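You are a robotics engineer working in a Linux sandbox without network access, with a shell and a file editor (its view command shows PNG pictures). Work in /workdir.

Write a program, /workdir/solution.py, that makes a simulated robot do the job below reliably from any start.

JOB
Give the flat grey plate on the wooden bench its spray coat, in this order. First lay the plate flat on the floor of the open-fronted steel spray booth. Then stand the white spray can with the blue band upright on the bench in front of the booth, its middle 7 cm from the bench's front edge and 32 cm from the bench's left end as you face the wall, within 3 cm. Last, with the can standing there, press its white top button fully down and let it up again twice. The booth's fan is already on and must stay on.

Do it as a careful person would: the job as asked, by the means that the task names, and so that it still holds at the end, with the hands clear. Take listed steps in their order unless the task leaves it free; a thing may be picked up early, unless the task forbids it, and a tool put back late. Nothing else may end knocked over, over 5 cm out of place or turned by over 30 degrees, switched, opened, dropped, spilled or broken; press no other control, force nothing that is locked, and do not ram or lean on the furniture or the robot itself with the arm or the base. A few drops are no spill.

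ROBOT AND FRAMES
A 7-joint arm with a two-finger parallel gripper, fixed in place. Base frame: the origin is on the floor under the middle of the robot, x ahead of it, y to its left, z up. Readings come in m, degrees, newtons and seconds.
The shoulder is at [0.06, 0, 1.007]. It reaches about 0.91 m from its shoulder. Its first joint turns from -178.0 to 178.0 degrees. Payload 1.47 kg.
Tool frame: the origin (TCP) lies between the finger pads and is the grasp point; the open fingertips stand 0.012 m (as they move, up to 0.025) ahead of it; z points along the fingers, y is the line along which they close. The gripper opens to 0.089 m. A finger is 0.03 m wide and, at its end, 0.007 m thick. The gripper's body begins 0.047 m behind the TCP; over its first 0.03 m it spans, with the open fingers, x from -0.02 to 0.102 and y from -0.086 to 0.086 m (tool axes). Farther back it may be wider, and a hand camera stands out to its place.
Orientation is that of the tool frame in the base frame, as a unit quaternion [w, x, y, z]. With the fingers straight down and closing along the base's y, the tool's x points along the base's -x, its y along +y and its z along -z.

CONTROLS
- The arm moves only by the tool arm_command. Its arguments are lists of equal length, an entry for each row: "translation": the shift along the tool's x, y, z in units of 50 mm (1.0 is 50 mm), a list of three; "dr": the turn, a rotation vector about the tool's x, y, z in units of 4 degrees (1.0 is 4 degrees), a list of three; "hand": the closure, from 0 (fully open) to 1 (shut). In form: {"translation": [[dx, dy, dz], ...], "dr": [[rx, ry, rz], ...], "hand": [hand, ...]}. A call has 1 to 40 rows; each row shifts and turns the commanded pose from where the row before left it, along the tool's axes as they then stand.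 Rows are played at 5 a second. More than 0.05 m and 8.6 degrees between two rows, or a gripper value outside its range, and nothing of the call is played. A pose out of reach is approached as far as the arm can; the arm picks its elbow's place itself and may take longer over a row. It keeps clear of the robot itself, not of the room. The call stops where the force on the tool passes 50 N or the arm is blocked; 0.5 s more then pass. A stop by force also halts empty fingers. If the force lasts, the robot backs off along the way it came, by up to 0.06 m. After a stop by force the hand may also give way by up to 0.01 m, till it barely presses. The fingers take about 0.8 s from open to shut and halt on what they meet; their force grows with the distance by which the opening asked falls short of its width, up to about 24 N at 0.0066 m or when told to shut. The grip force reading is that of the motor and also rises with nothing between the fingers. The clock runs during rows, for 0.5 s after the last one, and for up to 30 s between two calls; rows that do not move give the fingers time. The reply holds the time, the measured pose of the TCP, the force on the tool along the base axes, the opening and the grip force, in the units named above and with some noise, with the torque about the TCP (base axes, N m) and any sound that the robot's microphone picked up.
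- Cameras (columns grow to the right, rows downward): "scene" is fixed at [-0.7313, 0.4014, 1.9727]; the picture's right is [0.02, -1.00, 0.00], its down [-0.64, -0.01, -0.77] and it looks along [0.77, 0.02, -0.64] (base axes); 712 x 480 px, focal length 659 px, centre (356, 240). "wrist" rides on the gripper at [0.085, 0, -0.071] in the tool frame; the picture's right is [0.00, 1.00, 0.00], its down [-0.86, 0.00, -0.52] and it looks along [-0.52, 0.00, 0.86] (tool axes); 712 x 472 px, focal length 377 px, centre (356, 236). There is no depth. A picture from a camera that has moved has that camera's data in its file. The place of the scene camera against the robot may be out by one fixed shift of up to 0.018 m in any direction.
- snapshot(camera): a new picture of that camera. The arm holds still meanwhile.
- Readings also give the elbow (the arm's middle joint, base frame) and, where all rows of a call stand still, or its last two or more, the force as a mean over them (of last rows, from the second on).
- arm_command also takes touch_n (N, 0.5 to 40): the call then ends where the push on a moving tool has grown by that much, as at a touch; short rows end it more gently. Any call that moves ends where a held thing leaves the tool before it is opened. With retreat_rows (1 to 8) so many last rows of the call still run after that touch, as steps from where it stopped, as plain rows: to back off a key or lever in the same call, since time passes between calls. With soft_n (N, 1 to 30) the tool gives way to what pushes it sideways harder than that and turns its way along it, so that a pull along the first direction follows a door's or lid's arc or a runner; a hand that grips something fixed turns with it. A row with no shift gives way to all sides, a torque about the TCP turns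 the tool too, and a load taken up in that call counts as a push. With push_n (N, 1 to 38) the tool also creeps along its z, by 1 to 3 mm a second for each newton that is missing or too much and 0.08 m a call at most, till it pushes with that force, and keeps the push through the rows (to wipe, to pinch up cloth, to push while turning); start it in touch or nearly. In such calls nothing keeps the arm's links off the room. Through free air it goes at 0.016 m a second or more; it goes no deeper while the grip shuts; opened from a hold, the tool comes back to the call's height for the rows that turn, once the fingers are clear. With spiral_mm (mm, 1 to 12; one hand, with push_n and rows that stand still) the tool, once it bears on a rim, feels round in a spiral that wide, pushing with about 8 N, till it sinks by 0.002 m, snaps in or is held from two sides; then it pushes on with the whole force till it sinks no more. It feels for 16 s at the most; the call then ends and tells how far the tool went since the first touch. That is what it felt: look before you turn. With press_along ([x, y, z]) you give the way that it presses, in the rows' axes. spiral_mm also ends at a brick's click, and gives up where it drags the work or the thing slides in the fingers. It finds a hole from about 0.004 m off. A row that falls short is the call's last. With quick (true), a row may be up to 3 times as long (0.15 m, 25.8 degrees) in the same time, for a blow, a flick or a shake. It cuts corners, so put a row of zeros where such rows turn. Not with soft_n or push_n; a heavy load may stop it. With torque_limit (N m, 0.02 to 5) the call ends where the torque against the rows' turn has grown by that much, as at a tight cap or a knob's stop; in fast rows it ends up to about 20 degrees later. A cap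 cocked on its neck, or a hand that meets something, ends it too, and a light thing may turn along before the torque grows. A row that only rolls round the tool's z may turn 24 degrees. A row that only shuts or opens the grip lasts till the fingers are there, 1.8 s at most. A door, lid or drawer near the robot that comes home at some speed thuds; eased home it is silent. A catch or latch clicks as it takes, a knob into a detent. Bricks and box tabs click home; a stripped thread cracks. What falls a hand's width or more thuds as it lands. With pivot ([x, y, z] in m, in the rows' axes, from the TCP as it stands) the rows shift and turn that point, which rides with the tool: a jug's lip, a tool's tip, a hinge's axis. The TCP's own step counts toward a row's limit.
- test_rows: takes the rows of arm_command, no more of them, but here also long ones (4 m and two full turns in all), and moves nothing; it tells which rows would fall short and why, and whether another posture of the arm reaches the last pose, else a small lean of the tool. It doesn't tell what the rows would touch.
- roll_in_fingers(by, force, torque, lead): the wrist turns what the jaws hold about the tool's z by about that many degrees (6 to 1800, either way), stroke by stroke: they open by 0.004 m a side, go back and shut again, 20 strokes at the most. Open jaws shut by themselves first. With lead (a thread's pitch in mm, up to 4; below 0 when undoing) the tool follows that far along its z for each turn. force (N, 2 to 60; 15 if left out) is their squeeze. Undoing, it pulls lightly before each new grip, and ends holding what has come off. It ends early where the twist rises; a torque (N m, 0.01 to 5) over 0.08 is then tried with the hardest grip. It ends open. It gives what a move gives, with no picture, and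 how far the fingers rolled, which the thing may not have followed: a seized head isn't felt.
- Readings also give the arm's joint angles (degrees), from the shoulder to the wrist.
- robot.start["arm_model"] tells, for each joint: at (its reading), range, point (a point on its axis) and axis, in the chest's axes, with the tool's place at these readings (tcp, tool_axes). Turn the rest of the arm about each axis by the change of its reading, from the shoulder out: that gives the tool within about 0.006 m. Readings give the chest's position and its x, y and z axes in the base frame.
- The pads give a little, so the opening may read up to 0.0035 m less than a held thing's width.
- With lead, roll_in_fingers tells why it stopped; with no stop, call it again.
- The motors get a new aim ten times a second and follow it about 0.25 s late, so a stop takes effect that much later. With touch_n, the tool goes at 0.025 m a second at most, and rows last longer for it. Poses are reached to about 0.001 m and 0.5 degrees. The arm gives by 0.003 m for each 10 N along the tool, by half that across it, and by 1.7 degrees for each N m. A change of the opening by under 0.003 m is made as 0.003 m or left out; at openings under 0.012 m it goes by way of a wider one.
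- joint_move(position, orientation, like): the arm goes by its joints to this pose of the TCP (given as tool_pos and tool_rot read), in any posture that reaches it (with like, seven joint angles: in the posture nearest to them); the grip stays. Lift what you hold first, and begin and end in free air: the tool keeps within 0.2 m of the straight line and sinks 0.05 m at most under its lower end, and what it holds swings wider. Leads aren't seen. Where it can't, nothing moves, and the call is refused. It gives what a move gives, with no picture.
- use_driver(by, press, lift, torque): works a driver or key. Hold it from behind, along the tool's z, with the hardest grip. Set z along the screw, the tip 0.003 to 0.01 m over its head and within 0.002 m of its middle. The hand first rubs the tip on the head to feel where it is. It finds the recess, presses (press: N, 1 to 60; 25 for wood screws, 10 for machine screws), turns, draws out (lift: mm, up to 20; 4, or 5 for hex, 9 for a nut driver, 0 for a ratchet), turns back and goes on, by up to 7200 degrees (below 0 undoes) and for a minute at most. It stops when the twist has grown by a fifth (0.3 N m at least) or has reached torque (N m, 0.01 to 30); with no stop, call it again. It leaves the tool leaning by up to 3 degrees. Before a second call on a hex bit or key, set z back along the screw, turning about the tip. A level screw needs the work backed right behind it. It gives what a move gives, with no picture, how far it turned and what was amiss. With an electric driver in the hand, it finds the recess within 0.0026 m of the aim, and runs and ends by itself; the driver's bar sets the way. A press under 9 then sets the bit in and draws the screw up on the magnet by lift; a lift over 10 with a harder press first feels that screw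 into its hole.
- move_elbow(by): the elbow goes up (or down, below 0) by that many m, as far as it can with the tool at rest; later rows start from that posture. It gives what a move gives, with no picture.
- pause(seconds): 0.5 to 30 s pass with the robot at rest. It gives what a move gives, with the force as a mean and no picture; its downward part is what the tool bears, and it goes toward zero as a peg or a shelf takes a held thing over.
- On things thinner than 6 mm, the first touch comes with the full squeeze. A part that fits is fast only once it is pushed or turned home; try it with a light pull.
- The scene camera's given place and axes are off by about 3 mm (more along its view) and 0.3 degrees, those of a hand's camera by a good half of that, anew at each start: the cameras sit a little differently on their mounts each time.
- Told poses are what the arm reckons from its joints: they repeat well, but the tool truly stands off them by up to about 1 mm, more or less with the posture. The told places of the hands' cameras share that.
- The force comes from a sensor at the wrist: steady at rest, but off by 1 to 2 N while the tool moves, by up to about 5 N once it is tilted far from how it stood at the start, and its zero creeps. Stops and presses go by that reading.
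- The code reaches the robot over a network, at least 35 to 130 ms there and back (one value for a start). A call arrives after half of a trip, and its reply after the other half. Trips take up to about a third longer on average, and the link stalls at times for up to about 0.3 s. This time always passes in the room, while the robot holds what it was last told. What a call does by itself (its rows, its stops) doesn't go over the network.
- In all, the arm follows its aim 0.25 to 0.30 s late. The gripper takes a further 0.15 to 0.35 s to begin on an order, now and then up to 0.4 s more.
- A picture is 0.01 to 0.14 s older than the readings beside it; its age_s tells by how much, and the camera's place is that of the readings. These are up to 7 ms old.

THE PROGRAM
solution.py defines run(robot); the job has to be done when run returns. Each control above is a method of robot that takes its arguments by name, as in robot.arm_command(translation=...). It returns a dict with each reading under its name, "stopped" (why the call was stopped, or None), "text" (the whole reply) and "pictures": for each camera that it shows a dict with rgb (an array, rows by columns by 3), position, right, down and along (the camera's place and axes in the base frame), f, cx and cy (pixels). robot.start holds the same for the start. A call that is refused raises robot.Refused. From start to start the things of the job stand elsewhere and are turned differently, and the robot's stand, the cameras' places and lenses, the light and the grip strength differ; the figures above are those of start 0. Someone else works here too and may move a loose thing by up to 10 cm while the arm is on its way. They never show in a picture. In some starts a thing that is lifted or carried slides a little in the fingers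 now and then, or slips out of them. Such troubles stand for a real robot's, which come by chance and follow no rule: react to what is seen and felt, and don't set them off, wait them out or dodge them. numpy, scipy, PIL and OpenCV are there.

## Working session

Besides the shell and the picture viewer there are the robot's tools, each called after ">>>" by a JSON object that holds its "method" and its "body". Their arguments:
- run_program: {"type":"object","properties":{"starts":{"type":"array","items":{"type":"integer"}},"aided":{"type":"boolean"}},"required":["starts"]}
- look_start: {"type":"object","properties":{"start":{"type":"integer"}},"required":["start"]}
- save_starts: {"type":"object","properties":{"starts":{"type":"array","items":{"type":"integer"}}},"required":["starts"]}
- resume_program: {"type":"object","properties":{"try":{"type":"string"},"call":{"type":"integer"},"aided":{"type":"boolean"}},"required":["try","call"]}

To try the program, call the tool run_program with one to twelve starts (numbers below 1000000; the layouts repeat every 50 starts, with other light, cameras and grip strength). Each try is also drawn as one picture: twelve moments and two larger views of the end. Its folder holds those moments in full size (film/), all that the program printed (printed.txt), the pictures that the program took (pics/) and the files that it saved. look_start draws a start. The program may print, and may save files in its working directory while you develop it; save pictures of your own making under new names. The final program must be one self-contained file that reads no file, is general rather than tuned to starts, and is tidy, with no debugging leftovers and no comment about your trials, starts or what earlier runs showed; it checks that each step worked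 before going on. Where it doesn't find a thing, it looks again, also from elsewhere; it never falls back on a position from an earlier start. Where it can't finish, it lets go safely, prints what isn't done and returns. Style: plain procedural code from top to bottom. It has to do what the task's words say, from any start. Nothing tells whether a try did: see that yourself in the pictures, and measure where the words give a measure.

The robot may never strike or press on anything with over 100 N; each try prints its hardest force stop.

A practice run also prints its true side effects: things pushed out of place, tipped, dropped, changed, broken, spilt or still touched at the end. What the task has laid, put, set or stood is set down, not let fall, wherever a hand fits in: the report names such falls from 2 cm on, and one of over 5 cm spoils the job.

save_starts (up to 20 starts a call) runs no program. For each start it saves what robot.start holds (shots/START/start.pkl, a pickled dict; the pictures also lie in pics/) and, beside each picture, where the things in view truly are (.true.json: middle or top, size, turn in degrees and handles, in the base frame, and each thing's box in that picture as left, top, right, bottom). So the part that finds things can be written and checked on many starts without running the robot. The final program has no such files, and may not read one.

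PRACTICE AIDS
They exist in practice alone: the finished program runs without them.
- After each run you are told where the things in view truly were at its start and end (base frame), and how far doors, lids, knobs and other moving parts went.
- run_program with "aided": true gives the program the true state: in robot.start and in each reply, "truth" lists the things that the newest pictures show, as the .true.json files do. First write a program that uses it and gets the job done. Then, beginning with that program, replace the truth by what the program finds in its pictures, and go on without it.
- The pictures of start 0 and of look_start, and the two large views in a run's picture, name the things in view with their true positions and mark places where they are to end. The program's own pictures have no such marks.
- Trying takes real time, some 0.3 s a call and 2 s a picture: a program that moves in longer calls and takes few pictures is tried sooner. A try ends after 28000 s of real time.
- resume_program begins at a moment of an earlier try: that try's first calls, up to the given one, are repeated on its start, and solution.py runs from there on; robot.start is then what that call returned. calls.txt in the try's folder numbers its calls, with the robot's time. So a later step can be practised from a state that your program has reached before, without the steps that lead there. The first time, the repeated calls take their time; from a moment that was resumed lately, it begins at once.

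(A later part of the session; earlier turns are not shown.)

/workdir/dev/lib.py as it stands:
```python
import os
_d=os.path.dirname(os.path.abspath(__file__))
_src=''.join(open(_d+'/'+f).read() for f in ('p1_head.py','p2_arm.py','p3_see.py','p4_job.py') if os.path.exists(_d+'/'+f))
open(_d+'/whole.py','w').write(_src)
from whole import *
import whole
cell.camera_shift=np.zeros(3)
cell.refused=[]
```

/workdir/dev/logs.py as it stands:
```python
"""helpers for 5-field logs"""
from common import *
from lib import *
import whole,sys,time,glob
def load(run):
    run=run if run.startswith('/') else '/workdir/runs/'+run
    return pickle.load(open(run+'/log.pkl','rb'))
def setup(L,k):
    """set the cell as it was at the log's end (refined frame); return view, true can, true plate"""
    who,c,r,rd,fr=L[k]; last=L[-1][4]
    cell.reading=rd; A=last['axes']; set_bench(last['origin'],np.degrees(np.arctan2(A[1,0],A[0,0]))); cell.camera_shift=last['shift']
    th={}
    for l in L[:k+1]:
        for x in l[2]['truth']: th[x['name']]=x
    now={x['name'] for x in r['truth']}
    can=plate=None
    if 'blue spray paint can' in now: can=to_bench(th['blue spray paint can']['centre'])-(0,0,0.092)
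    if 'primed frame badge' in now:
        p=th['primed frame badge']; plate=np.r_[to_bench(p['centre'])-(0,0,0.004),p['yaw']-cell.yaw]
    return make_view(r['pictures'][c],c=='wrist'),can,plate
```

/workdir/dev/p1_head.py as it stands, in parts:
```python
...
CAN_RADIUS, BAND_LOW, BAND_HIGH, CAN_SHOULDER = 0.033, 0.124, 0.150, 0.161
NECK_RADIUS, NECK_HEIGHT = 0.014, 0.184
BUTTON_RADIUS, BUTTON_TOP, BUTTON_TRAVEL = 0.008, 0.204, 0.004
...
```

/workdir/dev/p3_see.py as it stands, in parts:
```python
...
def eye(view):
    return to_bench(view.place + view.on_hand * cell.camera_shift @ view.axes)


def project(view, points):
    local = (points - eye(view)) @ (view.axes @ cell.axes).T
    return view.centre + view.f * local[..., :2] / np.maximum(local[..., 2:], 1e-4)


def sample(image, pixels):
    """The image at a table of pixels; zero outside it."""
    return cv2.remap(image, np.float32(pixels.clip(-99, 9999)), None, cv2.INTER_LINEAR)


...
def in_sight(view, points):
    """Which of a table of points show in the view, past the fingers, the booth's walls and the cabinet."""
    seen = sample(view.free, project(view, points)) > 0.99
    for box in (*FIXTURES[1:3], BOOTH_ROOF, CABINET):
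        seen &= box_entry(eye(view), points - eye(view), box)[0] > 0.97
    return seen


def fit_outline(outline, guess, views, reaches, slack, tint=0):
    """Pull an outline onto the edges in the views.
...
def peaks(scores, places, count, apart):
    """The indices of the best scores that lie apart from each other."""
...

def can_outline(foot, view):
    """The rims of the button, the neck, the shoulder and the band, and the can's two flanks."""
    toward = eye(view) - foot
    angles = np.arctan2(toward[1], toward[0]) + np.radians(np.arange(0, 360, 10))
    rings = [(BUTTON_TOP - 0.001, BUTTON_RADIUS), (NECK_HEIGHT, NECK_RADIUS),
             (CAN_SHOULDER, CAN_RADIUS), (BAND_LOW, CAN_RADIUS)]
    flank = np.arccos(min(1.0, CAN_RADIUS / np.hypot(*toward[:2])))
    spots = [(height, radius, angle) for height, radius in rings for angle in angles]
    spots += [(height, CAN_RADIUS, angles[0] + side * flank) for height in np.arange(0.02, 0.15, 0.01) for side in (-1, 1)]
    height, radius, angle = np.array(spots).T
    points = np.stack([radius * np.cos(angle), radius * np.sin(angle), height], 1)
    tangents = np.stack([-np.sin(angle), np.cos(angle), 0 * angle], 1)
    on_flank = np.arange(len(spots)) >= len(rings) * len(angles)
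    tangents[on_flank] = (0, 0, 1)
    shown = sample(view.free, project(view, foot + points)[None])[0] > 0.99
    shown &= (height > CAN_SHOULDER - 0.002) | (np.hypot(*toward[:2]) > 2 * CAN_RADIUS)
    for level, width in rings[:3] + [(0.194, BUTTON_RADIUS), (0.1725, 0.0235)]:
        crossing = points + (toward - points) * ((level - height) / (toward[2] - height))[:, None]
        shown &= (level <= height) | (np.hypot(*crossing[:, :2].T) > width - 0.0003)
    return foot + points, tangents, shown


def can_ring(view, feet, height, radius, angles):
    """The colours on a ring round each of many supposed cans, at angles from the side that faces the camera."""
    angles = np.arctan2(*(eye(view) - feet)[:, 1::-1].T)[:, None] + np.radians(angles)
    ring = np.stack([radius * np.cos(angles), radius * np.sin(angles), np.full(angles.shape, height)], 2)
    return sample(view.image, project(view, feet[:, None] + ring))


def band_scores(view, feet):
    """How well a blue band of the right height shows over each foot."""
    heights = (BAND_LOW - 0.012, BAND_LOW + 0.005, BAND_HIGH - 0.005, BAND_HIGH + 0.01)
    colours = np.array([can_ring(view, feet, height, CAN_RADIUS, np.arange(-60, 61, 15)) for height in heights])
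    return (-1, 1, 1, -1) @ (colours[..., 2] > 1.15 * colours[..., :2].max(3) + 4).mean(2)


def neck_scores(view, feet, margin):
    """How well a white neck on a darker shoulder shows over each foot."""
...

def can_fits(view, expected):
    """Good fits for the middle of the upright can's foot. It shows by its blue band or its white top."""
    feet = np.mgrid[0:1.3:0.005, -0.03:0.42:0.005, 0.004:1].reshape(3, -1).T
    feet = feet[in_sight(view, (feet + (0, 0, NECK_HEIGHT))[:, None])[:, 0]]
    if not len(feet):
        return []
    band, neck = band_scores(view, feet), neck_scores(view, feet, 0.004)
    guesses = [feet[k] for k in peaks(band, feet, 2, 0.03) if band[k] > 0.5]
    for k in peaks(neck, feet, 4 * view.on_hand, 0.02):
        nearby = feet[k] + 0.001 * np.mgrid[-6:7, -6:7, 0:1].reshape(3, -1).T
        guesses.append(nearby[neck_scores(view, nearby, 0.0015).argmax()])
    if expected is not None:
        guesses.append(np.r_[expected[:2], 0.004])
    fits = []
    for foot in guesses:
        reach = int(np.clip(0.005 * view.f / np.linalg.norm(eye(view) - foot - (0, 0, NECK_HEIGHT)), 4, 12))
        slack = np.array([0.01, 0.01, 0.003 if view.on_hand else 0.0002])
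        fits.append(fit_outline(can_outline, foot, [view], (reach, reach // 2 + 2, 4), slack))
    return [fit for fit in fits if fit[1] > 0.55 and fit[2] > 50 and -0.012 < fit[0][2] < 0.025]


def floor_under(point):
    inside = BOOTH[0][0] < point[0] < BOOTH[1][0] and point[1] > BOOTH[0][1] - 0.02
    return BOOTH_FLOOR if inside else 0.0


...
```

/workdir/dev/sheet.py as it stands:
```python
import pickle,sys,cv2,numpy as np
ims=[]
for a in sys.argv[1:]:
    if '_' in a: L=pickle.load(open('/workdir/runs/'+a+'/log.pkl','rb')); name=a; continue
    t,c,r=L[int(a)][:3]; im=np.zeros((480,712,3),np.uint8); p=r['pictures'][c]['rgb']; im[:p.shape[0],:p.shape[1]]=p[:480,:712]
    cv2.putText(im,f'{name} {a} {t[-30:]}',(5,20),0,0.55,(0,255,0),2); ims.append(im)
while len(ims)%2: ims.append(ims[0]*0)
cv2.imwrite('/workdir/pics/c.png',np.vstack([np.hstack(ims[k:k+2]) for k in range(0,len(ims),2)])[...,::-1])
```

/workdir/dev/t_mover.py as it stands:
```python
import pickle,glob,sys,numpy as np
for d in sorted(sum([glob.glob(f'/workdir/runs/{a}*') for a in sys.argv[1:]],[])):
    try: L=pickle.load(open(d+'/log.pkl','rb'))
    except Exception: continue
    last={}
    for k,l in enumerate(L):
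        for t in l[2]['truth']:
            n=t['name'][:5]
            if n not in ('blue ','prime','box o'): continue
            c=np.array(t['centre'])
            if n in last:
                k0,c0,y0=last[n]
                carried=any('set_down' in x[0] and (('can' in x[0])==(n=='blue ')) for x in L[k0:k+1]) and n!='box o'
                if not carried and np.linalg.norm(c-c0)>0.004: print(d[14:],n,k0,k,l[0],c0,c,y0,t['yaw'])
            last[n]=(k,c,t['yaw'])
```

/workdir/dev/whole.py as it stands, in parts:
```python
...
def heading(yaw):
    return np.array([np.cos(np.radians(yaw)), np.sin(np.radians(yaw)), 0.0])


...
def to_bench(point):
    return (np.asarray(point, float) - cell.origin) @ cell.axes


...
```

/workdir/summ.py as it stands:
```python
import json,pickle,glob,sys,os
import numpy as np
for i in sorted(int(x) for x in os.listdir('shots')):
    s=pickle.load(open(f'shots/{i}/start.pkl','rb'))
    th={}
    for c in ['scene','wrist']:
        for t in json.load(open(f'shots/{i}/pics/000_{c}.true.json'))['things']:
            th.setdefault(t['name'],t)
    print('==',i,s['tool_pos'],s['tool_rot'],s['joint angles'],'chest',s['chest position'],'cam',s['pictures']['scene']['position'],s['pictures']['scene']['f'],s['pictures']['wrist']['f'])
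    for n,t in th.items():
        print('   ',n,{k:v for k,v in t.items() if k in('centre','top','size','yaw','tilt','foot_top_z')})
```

```bash
cd /workdir; python dev/summ.py 012; python dev/t_mover.py 012; grep -v "^#[0-9]* joint" runs/012_start12/log.txt | cut -c1-220 | awk '/reach_can/{f=1} f' | grep -v "can_fits\|set_hand\|slide_to" | head -75
```

```text
012_start12 Stopped because the can could not be brought to its place. N t651.7 pics 138 ref 0 flip 0 carryF 1 liftF 0 lifts 2 canF 14 plF 0 btn 0/0 noroute 0 seeksurv 85 reach 0 minc 0.023 | [0.816 0.048] [1.161 0.18 ] -> [0.82  0.047 0.004] [0.77  0.101 0.096]
012_start18 Done t234.2 pics 28 ref 0 flip 0 carryF 0 liftF 0 lifts 3 canF 0 plF 0 btn 2/0 noroute 0 seeksurv 0 reach 0 minc 0.023 | [0.569 0.077] [0.979 0.12 ] -> [0.33  0.355 0.008] [0.32  0.071 0.092]
012_start20 Done t264.1 pics 29 ref 0 flip 0 carryF 0 liftF 0 lifts 3 canF 0 plF 0 btn 2/0 noroute 0 seeksurv 0 reach 0 minc 0.017 | [0.731 0.037] [1.085 0.12 ] -> [0.33  0.356 0.008] [0.319 0.069 0.092]
012_start23 Stopped because the hand found no free way. Not done: lay th t150.1 pics 26 ref 0 flip 0 carryF 2 liftF 0 lifts 3 canF 0 plF 0 btn 0/0 noroute 5 seeksurv 0 reach 0 minc 0.026 | [0.508 0.1  ] [0.965 0.121] -> [0.466 0.158 0.007] [0.089 0.087 0.092]
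012_start24 Done t268.1 pics 28 ref 0 flip 0 carryF 0 liftF 0 lifts 3 canF 0 plF 0 btn 2/0 noroute 0 seeksurv 0 reach 0 minc 0.010 | [0.842 0.105] [0.97  0.119] -> [0.348 0.282 0.008] [0.321 0.07  0.092]
012_start25 Done t280.8 pics 28 ref 0 flip 0 carryF 0 liftF 0 lifts 3 canF 0 plF 0 btn 2/0 noroute 0 seeksurv 0 reach 0 minc 0.014 | [1.011 0.052] [1.161 0.183] -> [0.33  0.355 0.008] [0.319 0.07  0.092]
012_start26 Done t256.0 pics 28 ref 0 flip 0 carryF 0 liftF 0 lifts 3 canF 0 plF 0 btn 2/0 noroute 0 seeksurv 0 reach 0 minc 0.025 | [0.658 0.145] [1.03  0.119] -> [0.328 0.354 0.008] [0.319 0.069 0.092]
012_start27 Done t274.4 pics 28 ref 0 flip 0 carryF 0 liftF 0 lifts 3 canF 0 plF 0 btn 2/0 noroute 0 seeksurv 0 reach 0 minc 0.024 | [0.803 0.172] [1.016 0.118] -> [0.33  0.356 0.008] [0.321 0.071 0.092]
012_start28 Done t245.7 pics 28 ref 0 flip 0 carryF 0 liftF 0 lifts 3 canF 0 plF 0 btn 2/0 noroute 0 seeksurv 0 reach 0 minc 0.021 | [0.664 0.158] [1.079 0.121] -> [0.331 0.355 0.008] [0.321 0.07  0.092]
012_start29 Done t345.6 pics 32 ref 0 flip 0 carryF 2 liftF 0 lifts 5 canF 0 plF 0 btn 2/0 noroute 0 seeksurv 0 reach 0 minc 0.020 | [0.769 0.168] [1.107 0.118] -> [0.328 0.355 0.008] [0.311 0.074 0.092]
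012_start54 Done t319.4 pics 36 ref 0 flip 0 carryF 2 liftF 0 lifts 5 canF 0 plF 0 btn 2/0 noroute 0 seeksurv 0 reach 0 minc 0.021 | [0.813 0.055] [1.16  0.087] -> [0.33  0.356 0.008] [0.32  0.071 0.092]
012_start71 Done t323.3 pics 34 ref 0 flip 0 carryF 2 liftF 0 lifts 5 canF 0 plF 1 btn 2/0 noroute 0 seeksurv 0 reach 0 minc 0.013 | [0.667 0.225] [1.088 0.119] -> [0.331 0.354 0.008] [0.321 0.07  0.092]
012_start24 prime 20 21 move_can>reach_can>look [0.387 0.513 0.908] [0.347 0.449 0.908] -47.0 -28.0
#22 PIC 7 wrist park_can>move_can>reach_can>look | prime [0.82  0.048 0.004] yaw 23 tilt 0 | blue  [0.848 0.085 0.1  ] yaw -67 tilt 0 btn -0.0 | box o [1.161 0.18  0.052] yaw -20 tilt 0
#24 PIC 8 wrist park_can>move_can>reach_can>look | prime [0.82  0.048 0.004] yaw 23 tilt 0 | blue  [0.848 0.085 0.1  ] yaw -67 tilt 0 btn -0.0 | box o [1.161 0.18  0.052] yaw -20 tilt 0
   reach_can (0.7s) -> True
#26 pause park_can>move_can>carry_can>resting_force t33.0 [ 0.8452  0.0788  0.1458 66.7361 34.7476] J[-59   2   1 113  30  39 -54] F[-0.1, 0.1, 0.0] M[0.0, -0.02, 0.0] g0.0888/0.0 c0.088   
#28 arm_c move_can>carry_can>lift>play t37.5 [ 0.8446  0.079   0.1567 66.648  34.8924] J[-59   1   0 111  30  41 -54] F[0.8, 1.4, 1.8] M[0.01, -0.06, -0.01] g0.064/27.3 c0.088   
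   lift (0.0s) -> True
#29 pause park_can>move_can>carry_can>resting_force t38.7 [ 0.8445  0.0789  0.1566 66.7285 35.0288] J[-59   1   0 111  30  41 -54] F[0.7, 1.1, 2.5] M[-0.08, -0.08, 0.0] g0.064/27.4 c0.089   
#30 arm_c move_can>carry_can>lift>play t40.2 [ 0.8449  0.0795  0.1665 66.7963 34.6299] J[-59   1   0 110  29  42 -52] F[0.2, 0.1, -4.0] M[0.0, 0.03, -0.02] g0.064/28.0 c0.088   
   lift (0.0s) -> True
#31 pause park_can>move_can>carry_can>resting_force t41.3 [ 0.8449  0.0795  0.1665 66.7479 34.7925] J[-59   1   0 110  29  42 -52] F[-0.1, -0.2, -3.8] M[0.03, 0.0, 0.01] g0.064/28.0 c0.088   
   plan_route (1.0s) -> (39, array([ 0.0894,  0.0799,  0.1665, 83.3471, 34.7925]))
#32 pause move_can>carry_can>carry>resting_force t43.4 [ 0.8449  0.0795  0.1665 66.7479 34.7925] J[-59   1   0 110  29  42 -52] F[0.0, 0.1, -4.0] M[0.0, -0.01, -0.01] g0.064/27.7 c0.088   
#37 pause move_can>carry_can>carry>resting_force t48.4 [ 0.7694  0.0844  0.1682 70.705  34.9633] J[-44  -9  -9 122  27  40 -50] F[0.6, 0.7, 2.0] M[-0.1, -0.04, -0.01] g0.0643/27.9 c0.084   
   carry (0.0s) -> False
#38 PIC 9 wrist park_can>move_can>set_down>look | prime [0.82  0.047 0.004] yaw 23 tilt 0 | blue  [0.774 0.09  0.099] yaw -65 tilt 5 btn -0.0 | box o [1.161 0.18  0.052] yaw -20 tilt 0
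#39 arm_c park_can>move_can>set_down>set_down>play t49.9 [ 0.7694  0.0842  0.1682 70.7732 34.8797] J[-44  -9  -9 122  26  40 -50] F[0.3, -0.1, -0.8] M[-0.05, 0.03, 0.0] g0.0643/28.7 c0.084 STOP stopped in row 3: the forc
#41 arm_c park_can>move_can>play t54.9 [ 0.7455  0.0148  0.2736 70.7265 34.7759] J[-46 -21 -12 115  20  59 -46] F[0.1, 0.0, -0.1] M[0.0, -0.01, -0.01] g0.0888/0.0 c0.089   
#42 PIC 10 wrist park_can>move_can>seek>look | prime [0.82  0.047 0.004] yaw 23 tilt 0 | blue  [0.77  0.101 0.096] yaw -63 tilt 12 btn -0.0
   plan_route (0.2s) -> (5, array([ 0.7711, -0.0009,  0.3   , 90.    , 42.    ]))
#44 PIC 11 wrist park_can>move_can>seek>survey>look | prime [0.82  0.047 0.004] yaw 23 tilt 0 | blue  [0.77  0.101 0.096] yaw -63 tilt 12 btn -0.0
   plan_route (0.2s) -> (5, array([ 0.88, -0.01,  0.3 , 90.  , 42.  ]))
#46 PIC 12 wrist park_can>move_can>seek>survey>look | prime [0.82  0.047 0.004] yaw 23 tilt 0 | blue  [0.77  0.101 0.096] yaw -63 tilt 12 btn -0.0 | box o [1.161 0.18  0.052] yaw -20 tilt 0
   plan_route (0.2s) -> (11, array([ 0.685,  0.1  ,  0.3  , 90.   , 42.   ]))
#49 PIC 13 wrist park_can>move_can>seek>survey>look | prime [0.82  0.047 0.004] yaw 23 tilt 0 | blue  [0.77  0.101 0.096] yaw -63 tilt 12 btn -0.0
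   plan_route (0.2s) -> (11, array([  0.4804,   0.0414,   0.3   , 105.    ,  42.    ]))
#52 PIC 14 wrist park_can>move_can>seek>survey>look | prime [0.82  0.047 0.004] yaw 23 tilt 0 | blue  [0.77  0.101 0.096] yaw -63 tilt 12 btn -0.0
   plan_route (0.2s) -> (30, array([ 1.0364,  0.0364,  0.3   , 45.    , 42.    ]))
#58 PIC 15 wrist park_can>move_can>seek>survey>look | prime [0.82  0.047 0.004] yaw 23 tilt 0 | blue  [0.77  0.101 0.096] yaw -63 tilt 12 btn -0.0 | box o [1.161 0.18  0.052] yaw -20 tilt 0
   plan_route (0.2s) -> (40, array([ 0.2496,  0.0414,  0.3   , 75.    , 42.    ]))
#65 PIC 16 wrist park_can>move_can>seek>survey>look | prime [0.82  0.047 0.004] yaw 23 tilt 0 | blue  [0.77  0.101 0.096] yaw -63 tilt 12 btn -0.0
#66 PIC 17 scene park_can>move_can>seek>look | prime [0.82  0.047 0.004] yaw 23 tilt 0 | blue  [0.77  0.101 0.096] yaw -63 tilt 12 btn -0.0
   plan_route (0.3s) -> (25, array([ 0.7469,  0.0413,  0.2484, 74.4181, 35.    ]))
#71 PIC 18 wrist park_can>move_can>reach_can>look | prime [0.82  0.047 0.004] yaw 23 tilt 0 | blue  [0.77  0.101 0.096] yaw -63 tilt 12 btn -0.0
#72 arm_c park_can>move_can>reach_can>play t92.2 [ 0.7474  0.0412  0.2489 74.449  34.9114] J[-60 -17   0 116  28  57 -54] F[0.3, 0.2, -0.1] M[-0.02, 0.02, -0.04] g0.0888/0.0 c0.101   
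#73 PIC 19 wrist move_can>reach_can>seek>look | prime [0.82  0.047 0.004] yaw 23 tilt 0 | blue  [0.77  0.101 0.096] yaw -63 tilt 12 btn -0.0
   plan_route (0.2s) -> (5, array([ 0.7681,  0.0271,  0.3   , 90.    , 42.    ]))
#75 PIC 20 wrist reach_can>seek>survey>look | prime [0.82  0.047 0.004] yaw 23 tilt 0 | blue  [0.77  0.101 0.096] yaw -63 tilt 12 btn -0.0
   plan_route (0.2s) -> (6, array([ 0.685,  0.1  ,  0.3  , 90.   , 42.   ]))
#77 PIC 21 wrist reach_can>seek>survey>look | prime [0.82  0.047 0.004] yaw 23 tilt 0 | blue  [0.77  0.101 0.096] yaw -63 tilt 12 btn -0.0
   plan_route (0.2s) -> (11, array([ 0.88, -0.01,  0.3 , 90.  , 42.  ]))
#80 PIC 22 wrist reach_can>seek>survey>look | prime [0.82  0.047 0.004] yaw 23 tilt 0 | blue  [0.77  0.101 0.096] yaw -63 tilt 12 btn -0.0 | box o [1.161 0.18  0.052] yaw -20 tilt 0
   plan_route (0.2s) -> (20, array([  0.4804,   0.0414,   0.3   , 105.    ,  42.    ]))
#84 PIC 23 wrist reach_can>seek>survey>look | prime [0.82  0.047 0.004] yaw 23 tilt 0 | blue  [0.77  0.101 0.096] yaw -63 tilt 12 btn -0.0
   plan_route (0.2s) -> (31, array([ 1.0364,  0.0364,  0.3   , 45.    , 42.    ]))
#90 PIC 24 wrist reach_can>seek>survey>look | prime [0.82  0.047 0.004] yaw 23 tilt 0 | blue  [0.77  0.101 0.096] yaw -63 tilt 12 btn -0.0 | box o [1.161 0.18  0.052] yaw -20 tilt 0
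   plan_route (0.2s) -> (40, array([ 0.2496,  0.0414,  0.3   , 75.    , 42.    ]))
#98 PIC 25 wrist reach_can>seek>survey>look | prime [0.82  0.047 0.004] yaw 23 tilt 0 | blue  [0.77  0.101 0.096] yaw -63 tilt 12 btn -0.0
#99 PIC 26 scene move_can>reach_can>seek>look | prime [0.82  0.047 0.004] yaw 23 tilt 0 | blue  [0.77  0.101 0.096] yaw -63 tilt 12 btn -0.0
   reach_can (3.7s) -> False
   plan_route (0.3s) -> (25, array([ 0.7468,  0.0412,  0.2484, 74.4134, 35.    ]))
#104 PIC 27 wrist park_can>move_can>reach_can>look | prime [0.82  0.047 0.004] yaw 23 tilt 0 | blue  [0.77  0.101 0.096] yaw -63 tilt 12 btn -0.0
#105 arm_c park_can>move_can>reach_can>play t133.9 [ 0.7468  0.0406  0.2478 74.4136 34.9851] J[-43 -18 -13 117  22  55 -50] F[0.4, 0.2, 0.0] M[-0.01, 0.05, -0.03] g0.0888/0.1 c0.105   
#106 PIC 28 wrist move_can>reach_can>seek>look | prime [0.82  0.047 0.004] yaw 23 tilt 0 | blue  [0.77  0.101 0.096] yaw -63 tilt 12 btn -0.0
   plan_route (0.2s) -> (5, array([ 0.768,  0.027,  0.3  , 90.   , 42.   ]))
#108 PIC 29 wrist reach_can>seek>survey>look | prime [0.82  0.047 0.004] yaw 23 tilt 0 | blue  [0.77  0.101 0.096] yaw -63 tilt 12 btn -0.0
   plan_route (0.2s) -> (6, array([ 0.685,  0.1  ,  0.3  , 90.   , 42.   ]))
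#110 PIC 30 wrist reach_can>seek>survey>look | prime [0.82  0.047 0.004] yaw 23 tilt 0 | blue  [0.77  0.101 0.096] yaw -63 tilt 12 btn -0.0
   plan_route (0.2s) -> (11, array([ 0.88, -0.01,  0.3 , 90.  , 42.  ]))
#113 PIC 31 wrist reach_can>seek>survey>look | prime [0.82  0.047 0.004] yaw 23 tilt 0 | blue  [0.77  0.101 0.096] yaw -63 tilt 12 btn -0.0 | box o [1.161 0.18  0.052] yaw -20 tilt 0
   plan_route (0.2s) -> (21, array([  0.4804,   0.0414,   0.3   , 105.    ,  42.    ]))
#117 PIC 32 wrist reach_can>seek>survey>look | prime [0.82  0.047 0.004] yaw 23 tilt 0 | blue  [0.77  0.101 0.096] yaw -63 tilt 12 btn -0.0
   plan_route (0.2s) -> (30, array([ 1.0364,  0.0364,  0.3   , 45.    , 42.    ]))
#123 PIC 33 wrist reach_can>seek>survey>look | prime [0.82  0.047 0.004] yaw 23 tilt 0 | blue  [0.77  0.101 0.096] yaw -63 tilt 12 btn -0.0 | box o [1.161 0.18  0.052] yaw -20 tilt 0
   plan_route (0.4s) -> (43, array([ 0.2496,  0.0414,  0.3   , 75.    , 42.    ]))
#131 PIC 34 wrist reach_can>seek>survey>look | prime [0.82  0.047 0.004] yaw 23 tilt 0 | blue  [0.77  0.101 0.096] yaw -63 tilt 12 btn -0.0
#132 PIC 35 scene move_can>reach_can>seek>look | prime [0.82  0.047 0.004] yaw 23 tilt 0 | blue  [0.77  0.101 0.096] yaw -63 tilt 12 btn -0.0
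   reach_can (3.9s) -> False
   plan_route (0.3s) -> (26, array([ 0.7471,  0.0412,  0.2484, 74.3912, 35.    ]))
#137 PIC 36 wrist park_can>move_can>reach_can>look | prime [0.82  0.047 0.004] yaw 23 tilt 0 | blue  [0.77  0.101 0.096] yaw -63 tilt 12 btn -0.0
#138 arm_c park_can>move_can>reach_can>play t176.1 [ 0.747   0.0408  0.2487 74.3795 35.0001] J[-22 -21 -30 117  12  53 -43] F[0.6, 0.4, 0.2] M[-0.03, 0.1, -0.06] g0.0888/0.0 c0.106   
#139 PIC 37 wrist move_can>reach_can>seek>look | prime [0.82  0.047 0.004] yaw 23 tilt 0 | blue  [0.77  0.101 0.096] yaw -63 tilt 12 btn -0.0
   plan_route (0.2s) -> (5, array([ 0.7683,  0.0269,  0.3   , 90.    , 42.    ]))
#141 PIC 38 wrist reach_can>seek>survey>look | prime [0.82  0.047 0.004] yaw 23 tilt 0 | blue  [0.77  0.101 0.096] yaw -63 tilt 12 btn -0.0
   plan_route (0.2s) -> (6, array([ 0.685,  0.1  ,  0.3  , 90.   , 42.   ]))
#143 PIC 39 wrist reach_can>seek>survey>look | prime [0.82  0.047 0.004] yaw 23 tilt 0 | blue  [0.77  0.101 0.096] yaw -63 tilt 12 btn -0.0
```

```bash
cd /workdir; grep -v "^#[0-9]* joint" runs/012_start23/log.txt | cut -c1-220 | awk '/find_clutter/{f++} f>1' | grep -v "set_hand" | head -60; tail -22 runs/012_start23/log.txt | cut -c1-200
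```

```text
   find_clutter (0.1s) -> (6, array([0.934, 0.106, 0.   ]), array([0.976, 0.136, 0.099]))
   plan_route (0.5s) -> (43, array([  0.513 ,   0.0937,   0.142 , 208.1213,   0.    ]))
#90 PIC 17 wrist lay_plate>reach_plate>look | prime [0.511 0.095 0.004] yaw 28 tilt 0 | blue  [0.089 0.087 0.092] yaw -52 tilt 0 btn -0.0
   plate_fits (0.5s) -> ['[ 0.5122  0.093  -0.0036 28.236 ] 0.86 86', '[ 0.5121  0.0931 -0.0031 28.1052] 0.81 86', '[ 0.5122  0.093  -0.0036 28.2168] 0.85 86']
#91 arm_c lay_plate>reach_plate>slide_to>play t107.7 [  0.5122   0.092    0.0299 208.2977   0.3537] J[  -8  -17   16  140    6   56 -114] F[0.0, -0.1, 0.0] M[-0.01, -0.01, 0.0] g0.0884/0.1 c0.045   
#92 PIC 18 wrist lay_plate>reach_plate>look | prime [0.511 0.095 0.004] yaw 28 tilt 0 | blue  [0.089 0.087 0.092] yaw -52 tilt 0 btn -0.0
   plate_fits (0.2s) -> ['[ 0.5117  0.0937  0.0002 28.1586] 0.79 86', '[ 0.5116  0.0937  0.0002 28.143 ] 0.77 86', '[ 0.5117  0.0937  0.0002 28.1365] 0.78 86']
#93 arm_c lay_plate>reach_plate>slide_to>play t109.0 [  0.5119   0.0942   0.0302 207.7274  -0.2555] J[  -8  -17   16  140    5   56 -113] F[-0.1, 0.0, 0.2] M[-0.01, -0.03, 0.0] g0.0884/0.1 c0.044   
#94 PIC 19 wrist lay_plate>reach_plate>look | prime [0.511 0.095 0.004] yaw 28 tilt 0 | blue  [0.089 0.087 0.092] yaw -52 tilt 0 btn -0.0
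   plate_fits (0.2s) -> ['[ 0.5113  0.0936  0.0002 28.1933] 0.85 86', '[ 0.5113  0.0936  0.0002 28.1894] 0.83 86', '[ 0.5113  0.0936  0.0002 28.1787] 0.81 86']
#95 arm_c lay_plate>reach_plate>play t112.3 [  0.511    0.0941   0.012  208.2974  -0.1572] J[  -8  -16   16  142    5   53 -113] F[-0.3, 0.2, 0.8] M[0.0, -0.05, 0.02] g0.0884/0.4 c0.044 STOP stopped in row 12: the force 
#96 arm_c lay_plate>reach_plate>play t113.5 [  0.511    0.0942   0.0141 208.2975   0.2554] J[  -8  -16   16  142    5   53 -113] F[-0.4, 0.0, -0.3] M[-0.01, -0.07, -0.01] g0.0884/0.1 c0.044   
   reach_plate (2.1s) -> (0, 0)
#98 arm_c lay_plate>lift>play t117.2 [  0.5107   0.0941   0.0311 208.2975   0.2554] J[  -7  -17   15  140    6   56 -114] F[-0.1, 0.1, -0.7] M[-0.02, -0.03, -0.02] g0.0848/24.8 c0.044   
   lift (0.0s) -> True
   plan_route (0.3s) -> (15, array([  0.33  ,   0.355 ,   0.029 , 201.0362,   0.    ]))
#99 pause lay_plate>carry>resting_force t118.6 [  0.5107   0.094    0.031  208.2975   0.2554] J[  -7  -17   16  140    6   56 -114] F[-0.3, 0.0, -0.7] M[-0.01, -0.05, -0.01] g0.0848/25.0 c0.044   
   carry (0.0s) -> False
#101 PIC 20 wrist lay_plate>set_down>look | prime [0.499 0.11  0.004] yaw 28 tilt 0 | blue  [0.089 0.087 0.092] yaw -52 tilt 0 btn -0.0
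#103 arm_c lay_plate>play t124.0 [  0.4991   0.1121   0.0666 207.7272   0.3149] J[  -2  -15   12  132    4   62 -110] F[0.0, 0.2, 0.2] M[-0.04, -0.01, -0.01] g0.0884/0.1 c0.032   
#104 PIC 21 wrist lay_plate>seek>look | prime [0.499 0.11  0.004] yaw 28 tilt 0 | blue  [0.089 0.087 0.092] yaw -52 tilt 0 btn -0.0
   plate_fits (0.3s) -> ['[ 0.4996  0.1089  0.0001 27.5994] 0.78 86', '[ 0.4995  0.1089  0.0001 27.6079] 0.81 86', '[ 0.5     0.1086 -0.0004 27.0032] 0.76 86', '[  0.4996   0.1088   0.0001 207.5965] 0.74 86']
   plan_route (0.3s) -> (6, array([  0.4836,   0.1005,   0.1461, 207.6079, -20.    ]))
#110 PIC 22 wrist lay_plate>reach_plate>look | prime [0.499 0.11  0.004] yaw 28 tilt 0 | blue  [0.089 0.087 0.092] yaw -52 tilt 0 btn -0.0
   plate_fits (0.6s) -> ['[ 0.5033  0.1101 -0.0036 27.8016] 1.00 69', '[ 0.5033  0.1101 -0.0036 27.7989] 1.00 69']
#111 arm_c lay_plate>reach_plate>slide_to>play t133.3 [  0.487    0.1008   0.0347 207.7549 -19.8076] J[  0 -17  21 141 -16  53 -87] F[-0.3, 0.5, 0.1] M[-0.09, -0.06, 0.02] g0.0884/0.0 c0.053   
#112 PIC 23 wrist lay_plate>reach_plate>look | prime [0.499 0.11  0.004] yaw 28 tilt 0 | blue  [0.089 0.087 0.092] yaw -52 tilt 0 btn -0.0
   plate_fits (0.4s) -> ['[ 0.5059  0.112  -0.0003 27.8053] 0.64 86', '[ 0.5001  0.1093  0.0002 27.7009] 0.88 86']
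#113 arm_c lay_plate>reach_plate>play t136.5 [  0.4847   0.1008   0.0168 207.8323 -19.6704] J[  0 -16  21 143 -17  50 -85] F[-0.5, 0.5, 1.0] M[-0.09, 0.0, 0.0] g0.0888/0.7 c0.035 STOP stopped in row 11: the force on the 
#114 arm_c lay_plate>reach_plate>play t137.7 [  0.4845   0.1006   0.0188 207.8685 -19.7591] J[  0 -15  21 142 -17  51 -85] F[-0.3, 0.7, 0.0] M[-0.12, -0.07, -0.02] g0.0884/0.1 c0.037   
   reach_plate (2.0s) -> (-20, 0.018)
#116 arm_c lay_plate>lift>play t141.4 [  0.4844   0.1005   0.036  207.8091 -19.8838] J[  0 -17  21 141 -16  53 -86] F[-0.5, 0.6, -0.8] M[-0.06, -0.09, 0.0] g0.0848/24.8 c0.053   
   lift (0.0s) -> True
   plan_route (0.3s) -> (15, array([  0.3154,   0.3444,   0.0331, 216.0362, -20.    ]))
#117 pause lay_plate>carry>resting_force t142.8 [  0.4845   0.1005   0.0355 207.8091 -19.8838] J[  0 -17  21 141 -16  53 -86] F[-0.5, 0.7, -0.9] M[-0.08, -0.09, 0.0] g0.0848/24.6 c0.053   
   carry (0.0s) -> False
#122 PIC 24 wrist lay_plate>set_down>look | prime [0.466 0.158 0.007] yaw 30 tilt 3 | blue  [0.089 0.087 0.092] yaw -52 tilt 0 btn -0.0
#124 arm_c lay_plate>play t150.1 [  0.4508   0.1492   0.0711 209.2664 -19.8753] J[  4  -8  19 127 -19  60 -85] F[-0.6, 0.7, -0.1] M[-0.11, -0.1, 0.01] g0.0884/0.1 c0.054   
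#125 PIC 25 wrist lay_plate>seek>look | prime [0.466 0.158 0.007] yaw 30 tilt 3 | blue  [0.089 0.087 0.092] yaw -52 tilt 0 btn -0.0
   plate_fits (0.6s) -> ['[ 0.4713  0.159   0.0011 29.0859] 0.84 86']
   plan_route (0.5s) -> (0, None)
   plan_route (0.5s) -> (0, None)
   plan_route (0.5s) -> (0, None)
   plan_route (0.6s) -> (0, None)
   plan_route (0.5s) -> (0, None)
FRAME error at can spot [-0.6843 -0.7798]
   reach_plate (2.0s) -> (-20, 0.018)
#115 arm_c lay_plate>set_hand t139.7 [  0.4845   0.1006   0.019  207.7719 -19.7491] J[  0 -16  21 142 -17  51 -85] F[-0.4, 0.8, 1.6] M[-0.26, -0.06, -0.03] g0.0848/24.9 c0.036   
#116 arm_c lay_plate>lift>play t141.4 [  0.4844   0.1005   0.036  207.8091 -19.8838] J[  0 -17  21 141 -16  53 -86] F[-0.5, 0.6, -0.8] M[-0.06, -0.09, 0.0] g0.0848/24.8 c0.053   
   lift (0.0s) -> True
   plan_route (0.3s) -> (15, array([  0.3154,   0.3444,   0.0331, 216.0362, -20.    ]))
#117 pause lay_plate>carry>resting_force t142.8 [  0.4845   0.1005   0.0355 207.8091 -19.8838] J[  0 -17  21 141 -16  53 -86] F[-0.5, 0.7, -0.9] M[-0.08, -0.09, 0.0] g0.0848/24.6 c0.053   
#118 joint lay_plate>carry>hop>move_joints t143.7 [  0.4735   0.1171   0.0356 208.3394 -19.9296] J[  4 -13  18 137 -19  54 -84] F[-0.3, 0.5, -0.5] M[-0.05, -0.06, 0.0] g0.0848/24.5 c0.053   
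#119 joint lay_plate>carry>hop>move_joints t144.6 [  0.4626   0.1331   0.0358 208.7458 -19.9263] J[  4  -9  19 134 -20  54 -83] F[-0.4, 0.3, -0.8] M[-0.04, -0.08, 0.0] g0.0848/24.3 c0.053   
#120 joint lay_plate>carry>hop>move_joints t145.4 [  0.4506   0.1502   0.0368 209.2664 -19.8753] J[  4  -5  19 130 -21  55 -82] F[-0.2, 0.6, 0.2] M[-0.07, -0.05, -0.01] g0.0852/0.0 c0.054   
#121 joint lay_plate>carry>hop>move_joints t146.1 [  0.4505   0.1497   0.0363 209.2664 -19.8753] J[  4  -5  19 130 -21  55 -82] F[-0.4, 0.5, 0.4] M[-0.06, -0.06, -0.01] g0.0756/0.1 c0.054 STOP the hel
   carry (0.0s) -> False
#122 PIC 24 wrist lay_plate>set_down>look | prime [0.466 0.158 0.007] yaw 30 tilt 3 | blue  [0.089 0.087 0.092] yaw -52 tilt 0 btn -0.0
#123 arm_c lay_plate>set_down>set_down>set_hand t148.1 [  0.4504   0.1495   0.0361 209.2664 -19.8753] J[  4  -5  19 130 -21  55 -82] F[-0.4, 0.6, 0.4] M[-0.07, -0.07, 0.0] g0.0884/0.1 c0.054   
#124 arm_c lay_plate>play t150.1 [  0.4508   0.1492   0.0711 209.2664 -19.8753] J[  4  -8  19 127 -19  60 -85] F[-0.6, 0.7, -0.1] M[-0.11, -0.1, 0.01] g0.0884/0.1 c0.054   
#125 PIC 25 wrist lay_plate>seek>look | prime [0.466 0.158 0.007] yaw 30 tilt 3 | blue  [0.089 0.087 0.092] yaw -52 tilt 0 btn -0.0
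   plate_fits (0.6s) -> ['[ 0.4713  0.159   0.0011 29.0859] 0.84 86']
   plan_route (0.5s) -> (0, None)
   plan_route (0.5s) -> (0, None)
   plan_route (0.5s) -> (0, None)
   plan_route (0.6s) -> (0, None)
   plan_route (0.5s) -> (0, None)
FRAME error at can spot [-0.6843 -0.7798]
```

```bash
cd /workdir/dev; python sheet.py 012_start12 9 10 11 18
```

```text
(no output)
```

View /workdir/pics/c.png

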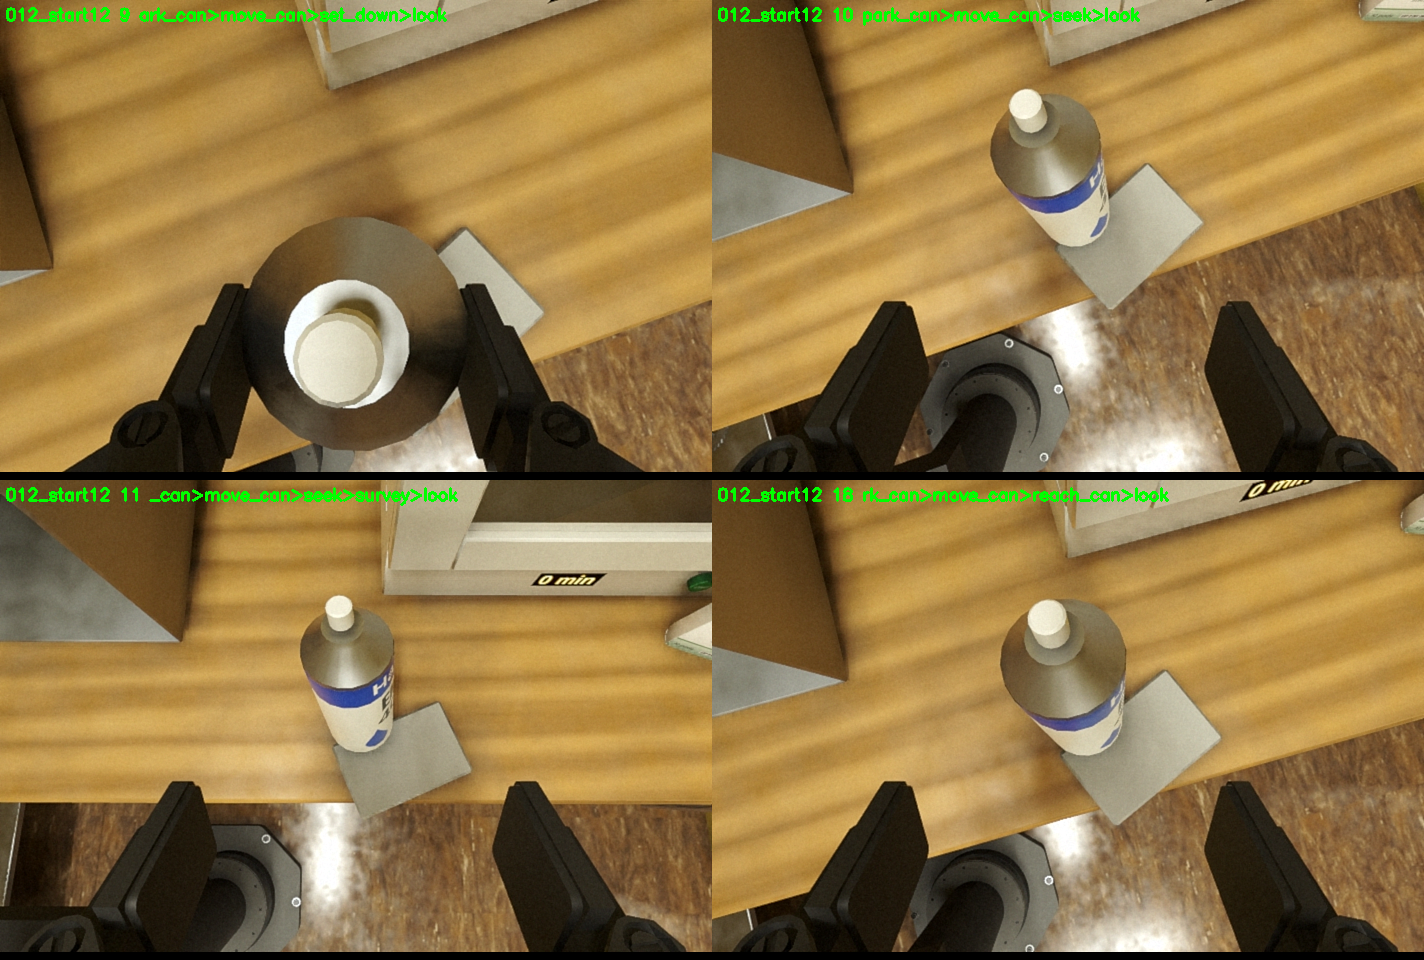

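```bash
cd /workdir/dev; cp p?_*.py bak/; python - <<'E'
s=open('p3_see.py').read()
old=s[s.index('def can_outline'):s.index('def can_ring')]
new='''def can_outline(can, view):
    """The rims of the button, the neck, the shoulder and the band, and the two flanks of the can.

    A can is [u, v, z, tilt about u, tilt about v]: the place of its foot, were it set upright about its band.
    """
    axes = Rotation.from_rotvec((can[3], can[4], 0), degrees=True).as_matrix().T
    foot = can[:3] + (BAND_LOW + BAND_HIGH) / 2 * ((0, 0, 1) - axes[2])
    toward = axes @ (eye(view) - foot)
    angles = np.arctan2(toward[1], toward[0]) + np.radians(np.arange(0, 360, 10))
    rings = [(BUTTON_TOP - 0.001, BUTTON_RADIUS), (NECK_HEIGHT, NECK_RADIUS),
             (CAN_SHOULDER, CAN_RADIUS), (BAND_LOW, CAN_RADIUS)]
    flank = np.arccos(min(1.0, CAN_RADIUS / np.hypot(*toward[:2])))
    spots = [(height, radius, angle) for height, radius in rings for angle in angles]
    spots += [(height, CAN_RADIUS, angles[0] + side * flank) for height in np.arange(0.02, 0.15, 0.01) for side in (-1, 1)]
    height, radius, angle = np.array(spots).T
    points = np.stack([radius * np.cos(angle), radius * np.sin(angle), height], 1)
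    tangents = np.stack([-np.sin(angle), np.cos(angle), 0 * angle], 1)
    tangents[len(rings) * len(angles):] = (0, 0, 1)
    shown = sample(view.free, project(view, foot + points @ axes)[None])[0] > 0.99
    shown &= (height > CAN_SHOULDER - 0.002) | (np.hypot(*toward[:2]) > 2 * CAN_RADIUS)
    for level, width in rings[:3] + [(0.194, BUTTON_RADIUS), (0.1725, 0.0235)]:
        crossing = points + (toward - points) * ((level - height) / (toward[2] - height))[:, None]
        shown &= (level <= height) | (np.hypot(*crossing[:, :2].T) > width - 0.0003)
    return foot + points @ axes, tangents @ axes, shown


def tilt_of(can):
    return np.hypot(can[3], can[4])


def fit_can(view, guess):
    """Fit the can's outline; an upright guess stays upright."""
    reach = int(np.clip(0.005 * view.f / np.linalg.norm(eye(view) - guess[:3] - (0, 0, NECK_HEIGHT)), 4, 12))
    slack = np.array([0.01, 0.01, 0.003 if view.on_hand else 0.0002] + 2 * [6 if tilt_of(guess) else 0.001])
    return fit_outline(can_outline, guess, [view], (reach, reach // 2 + 2, 4), slack)


'''
s=s.replace(old,new)
old=s[s.index('def can_fits'):s.index('def floor_under')]
new='''def can_fits(view, expected):
    """Good fits for the standing can. It shows by its blue band or its white top, and may lean on an edge."""
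    feet = np.mgrid[0:1.3:0.005, -0.03:0.42:0.005, 0.004:1].reshape(3, -1).T
    feet = feet[in_sight(view, (feet + (0, 0, NECK_HEIGHT))[:, None])[:, 0]]
    if not len(feet):
        return []
    band, neck = band_scores(view, feet), neck_scores(view, feet, 0.004)
    guesses = [feet[k] for k in peaks(band, feet, 2, 0.03) if band[k] > 0.5]
    guesses += [] if expected is None else [expected]
    likely = guesses[:1]
    for k in peaks(neck, feet, 4 * view.on_hand, 0.02):
        nearby = feet[k] + 0.001 * np.mgrid[-6:7, -6:7, 0:1].reshape(3, -1).T
        guesses.append(nearby[neck_scores(view, nearby, 0.0015).argmax()])
    fits = [fit_can(view, np.r_[guess[:2], 0.004, 0, 0]) for guess in guesses]
    best = max((share for _, share, count in fits if count > 50), default=0)
    if view.on_hand and best < 0.75:
        leaning = [fit_can(view, np.r_[guess[:2], 0.004, 9 * heading(yaw)[:2]]) for guess in likely for yaw in range(0, 360, 45)]
        fits += [fit for fit in leaning if 5 < tilt_of(fit[0]) < 17 and fit[1] > best + 0.15]
    return [(can, share, count) for can, share, count in fits if share > 0.55 and count > 50 and -0.012 < can[2] < 0.025]


'''
s=s.replace(old,new)
open('p3_see.py','w').write(s)
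E
cat > t_tilt.py <<'E'
from logs import *
d=sys.argv[1]; L=load(d)
for k in range(9,int(sys.argv[2])):
    if L[k][1]!='wrist': continue
    v,can,pl=setup(L,k)
    th={t['name']:t for t in L[k][2]['truth']}
    if 'spray can button' in th and can is not None:
        c,b=to_bench(th['blue spray paint can']['centre']),to_bench(th['spray can button']['centre']); ax=(b-c)/np.linalg.norm(b-c); tr=np.r_[c+0.045*ax-(0,0,0.137),np.degrees(-ax[1]),np.degrees(ax[0])]
    t=time.time(); F=can_fits(v,L[k][3]['can']); t=time.time()-t
    b=max(F,key=lambda f:f[1]*f[2]) if F else None
    print(k,L[k][0][-24:],'%.1fs'%t,len(F),b and (b[0].round(4),round(b[1],2),b[2]),tr.round(4) if can is not None else None)
E
python -c "import lib"; python t_tilt.py 012_start12 45
```

```text
9 n>move_can>set_down>look 0.7s 0 None [ 0.7725  0.0932  0.0068 -4.3881 -1.659 ]
10 k_can>move_can>seek>look 0.8s 0 None [  0.7659   0.109    0.0031 -10.4397  -4.9794]
11 ove_can>seek>survey>look 0.8s 1 (array([  0.7649,   0.1092,   0.0029, -10.6045,  -4.0705]), np.float64(0.79), np.int64(143)) [  0.7659   0.109    0.0031 -10.4397  -4.9794]
12 ove_can>seek>survey>look 0.6s 2 (array([  0.7659,   0.109 ,   0.0037, -11.4561,  -5.3559]), np.float64(0.76), np.int64(143)) [  0.7659   0.109    0.0031 -10.4397  -4.9794]
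13 ove_can>seek>survey>look 0.6s 0 None [  0.7659   0.109    0.0031 -10.4397  -4.9794]
14 ove_can>seek>survey>look 0.6s 0 None [  0.7659   0.109    0.0031 -10.4397  -4.9794]
15 ove_can>seek>survey>look 0.3s 0 None [  0.7659   0.109    0.0031 -10.4397  -4.9794]
16 ove_can>seek>survey>look 0.3s 0 None [  0.7659   0.109    0.0031 -10.4397  -4.9794]
18 >move_can>reach_can>look 0.7s 2 (array([  0.7656,   0.1082,   0.0027, -11.3494,  -4.4947]), np.float64(0.89), np.int64(141)) [  0.7659   0.109    0.0031 -10.4397  -4.9794]
19 _can>reach_can>seek>look 0.8s 2 (array([  0.7658,   0.1087,   0.0025, -11.1663,  -4.7272]), np.float64(0.88), np.int64(141)) [  0.7659   0.109    0.0031 -10.4397  -4.9794]
20 ach_can>seek>survey>look 0.8s 1 (array([  0.7655,   0.1083,   0.0035, -11.4075,  -4.7139]), np.float64(0.85), np.int64(143)) [  0.7659   0.109    0.0031 -10.4397  -4.9794]
21 ach_can>seek>survey>look 0.8s 0 None [  0.7659   0.109    0.0031 -10.4397  -4.9794]
22 ach_can>seek>survey>look 0.8s 1 (array([  0.7635,   0.1106,   0.0028, -10.3428,  -3.5309]), np.float64(0.73), np.int64(143)) [  0.7659   0.109    0.0031 -10.4397  -4.9794]
23 ach_can>seek>survey>look 0.6s 0 None [  0.7659   0.109    0.0031 -10.4397  -4.9794]
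24 ach_can>seek>survey>look 0.3s 0 None [  0.7659   0.109    0.0031 -10.4397  -4.9794]
25 ach_can>seek>survey>look 0.4s 0 None [  0.7659   0.109    0.0031 -10.4397  -4.9794]
27 >move_can>reach_can>look 0.7s 2 (array([  0.7656,   0.1084,   0.0024, -11.2892,  -4.6198]), np.float64(0.89), np.int64(141)) [  0.7659   0.109    0.0031 -10.4397  -4.9794]
28 _can>reach_can>seek>look 0.7s 2 (array([  0.7656,   0.1081,   0.0029, -11.4055,  -4.5226]), np.float64(0.89), np.int64(141)) [  0.7659   0.109    0.0031 -10.4397  -4.9794]
29 ach_can>seek>survey>look 0.8s 1 (array([  0.7658,   0.1086,   0.0031, -11.2222,  -4.8558]), np.float64(0.8), np.int64(143)) [  0.7659   0.109    0.0031 -10.4397  -4.9794]
30 ach_can>seek>survey>look 0.7s 1 (array([  0.7645,   0.1087,   0.0016, -10.6876,  -3.6461]), np.float64(0.83), np.int64(115)) [  0.7659   0.109    0.0031 -10.4397  -4.9794]
31 ach_can>seek>survey>look 0.9s 2 (array([  0.7634,   0.1107,   0.0022, -10.6457,  -3.693 ]), np.float64(0.76), np.int64(143)) [  0.7659   0.109    0.0031 -10.4397  -4.9794]
32 ach_can>seek>survey>look 0.6s 0 None [  0.7659   0.109    0.0031 -10.4397  -4.9794]
33 ach_can>seek>survey>look 0.3s 0 None [  0.7659   0.109    0.0031 -10.4397  -4.9794]
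34 ach_can>seek>survey>look 0.3s 0 None [  0.7659   0.109    0.0031 -10.4397  -4.9794]
36 >move_can>reach_can>look 0.7s 2 (array([  0.7656,   0.1082,   0.0027, -11.3342,  -4.5993]), np.float64(0.93), np.int64(141)) [  0.7659   0.109    0.0031 -10.4397  -4.9794]
37 _can>reach_can>seek>look 0.8s 2 (array([  0.7656,   0.1085,   0.0026, -11.3222,  -4.6006]), np.float64(0.87), np.int64(141)) [  0.7659   0.109    0.0031 -10.4397  -4.9794]
38 ach_can>seek>survey>look 0.7s 1 (array([  0.7655,   0.1081,   0.0033, -11.5157,  -4.7236]), np.float64(0.84), np.int64(143)) [  0.7659   0.109    0.0031 -10.4397  -4.9794]
39 ach_can>seek>survey>look 0.7s 1 (array([  0.7647,   0.1089,   0.0008, -10.277 ,  -3.6655]), np.float64(0.76), np.int64(112)) [  0.7659   0.109    0.0031 -10.4397  -4.9794]
40 ach_can>seek>survey>look 0.7s 2 (array([  0.7668,   0.1086,   0.0046, -11.5881,  -5.4444]), np.float64(0.76), np.int64(143)) [  0.7659   0.109    0.0031 -10.4397  -4.9794]
41 ach_can>seek>survey>look 0.7s 0 None [  0.7659   0.109    0.0031 -10.4397  -4.9794]
42 ach_can>seek>survey>look 0.3s 0 None [  0.7659   0.109    0.0031 -10.4397  -4.9794]
43 ach_can>seek>survey>look 0.2s 0 None [  0.7659   0.109    0.0031 -10.4397  -4.9794]
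```

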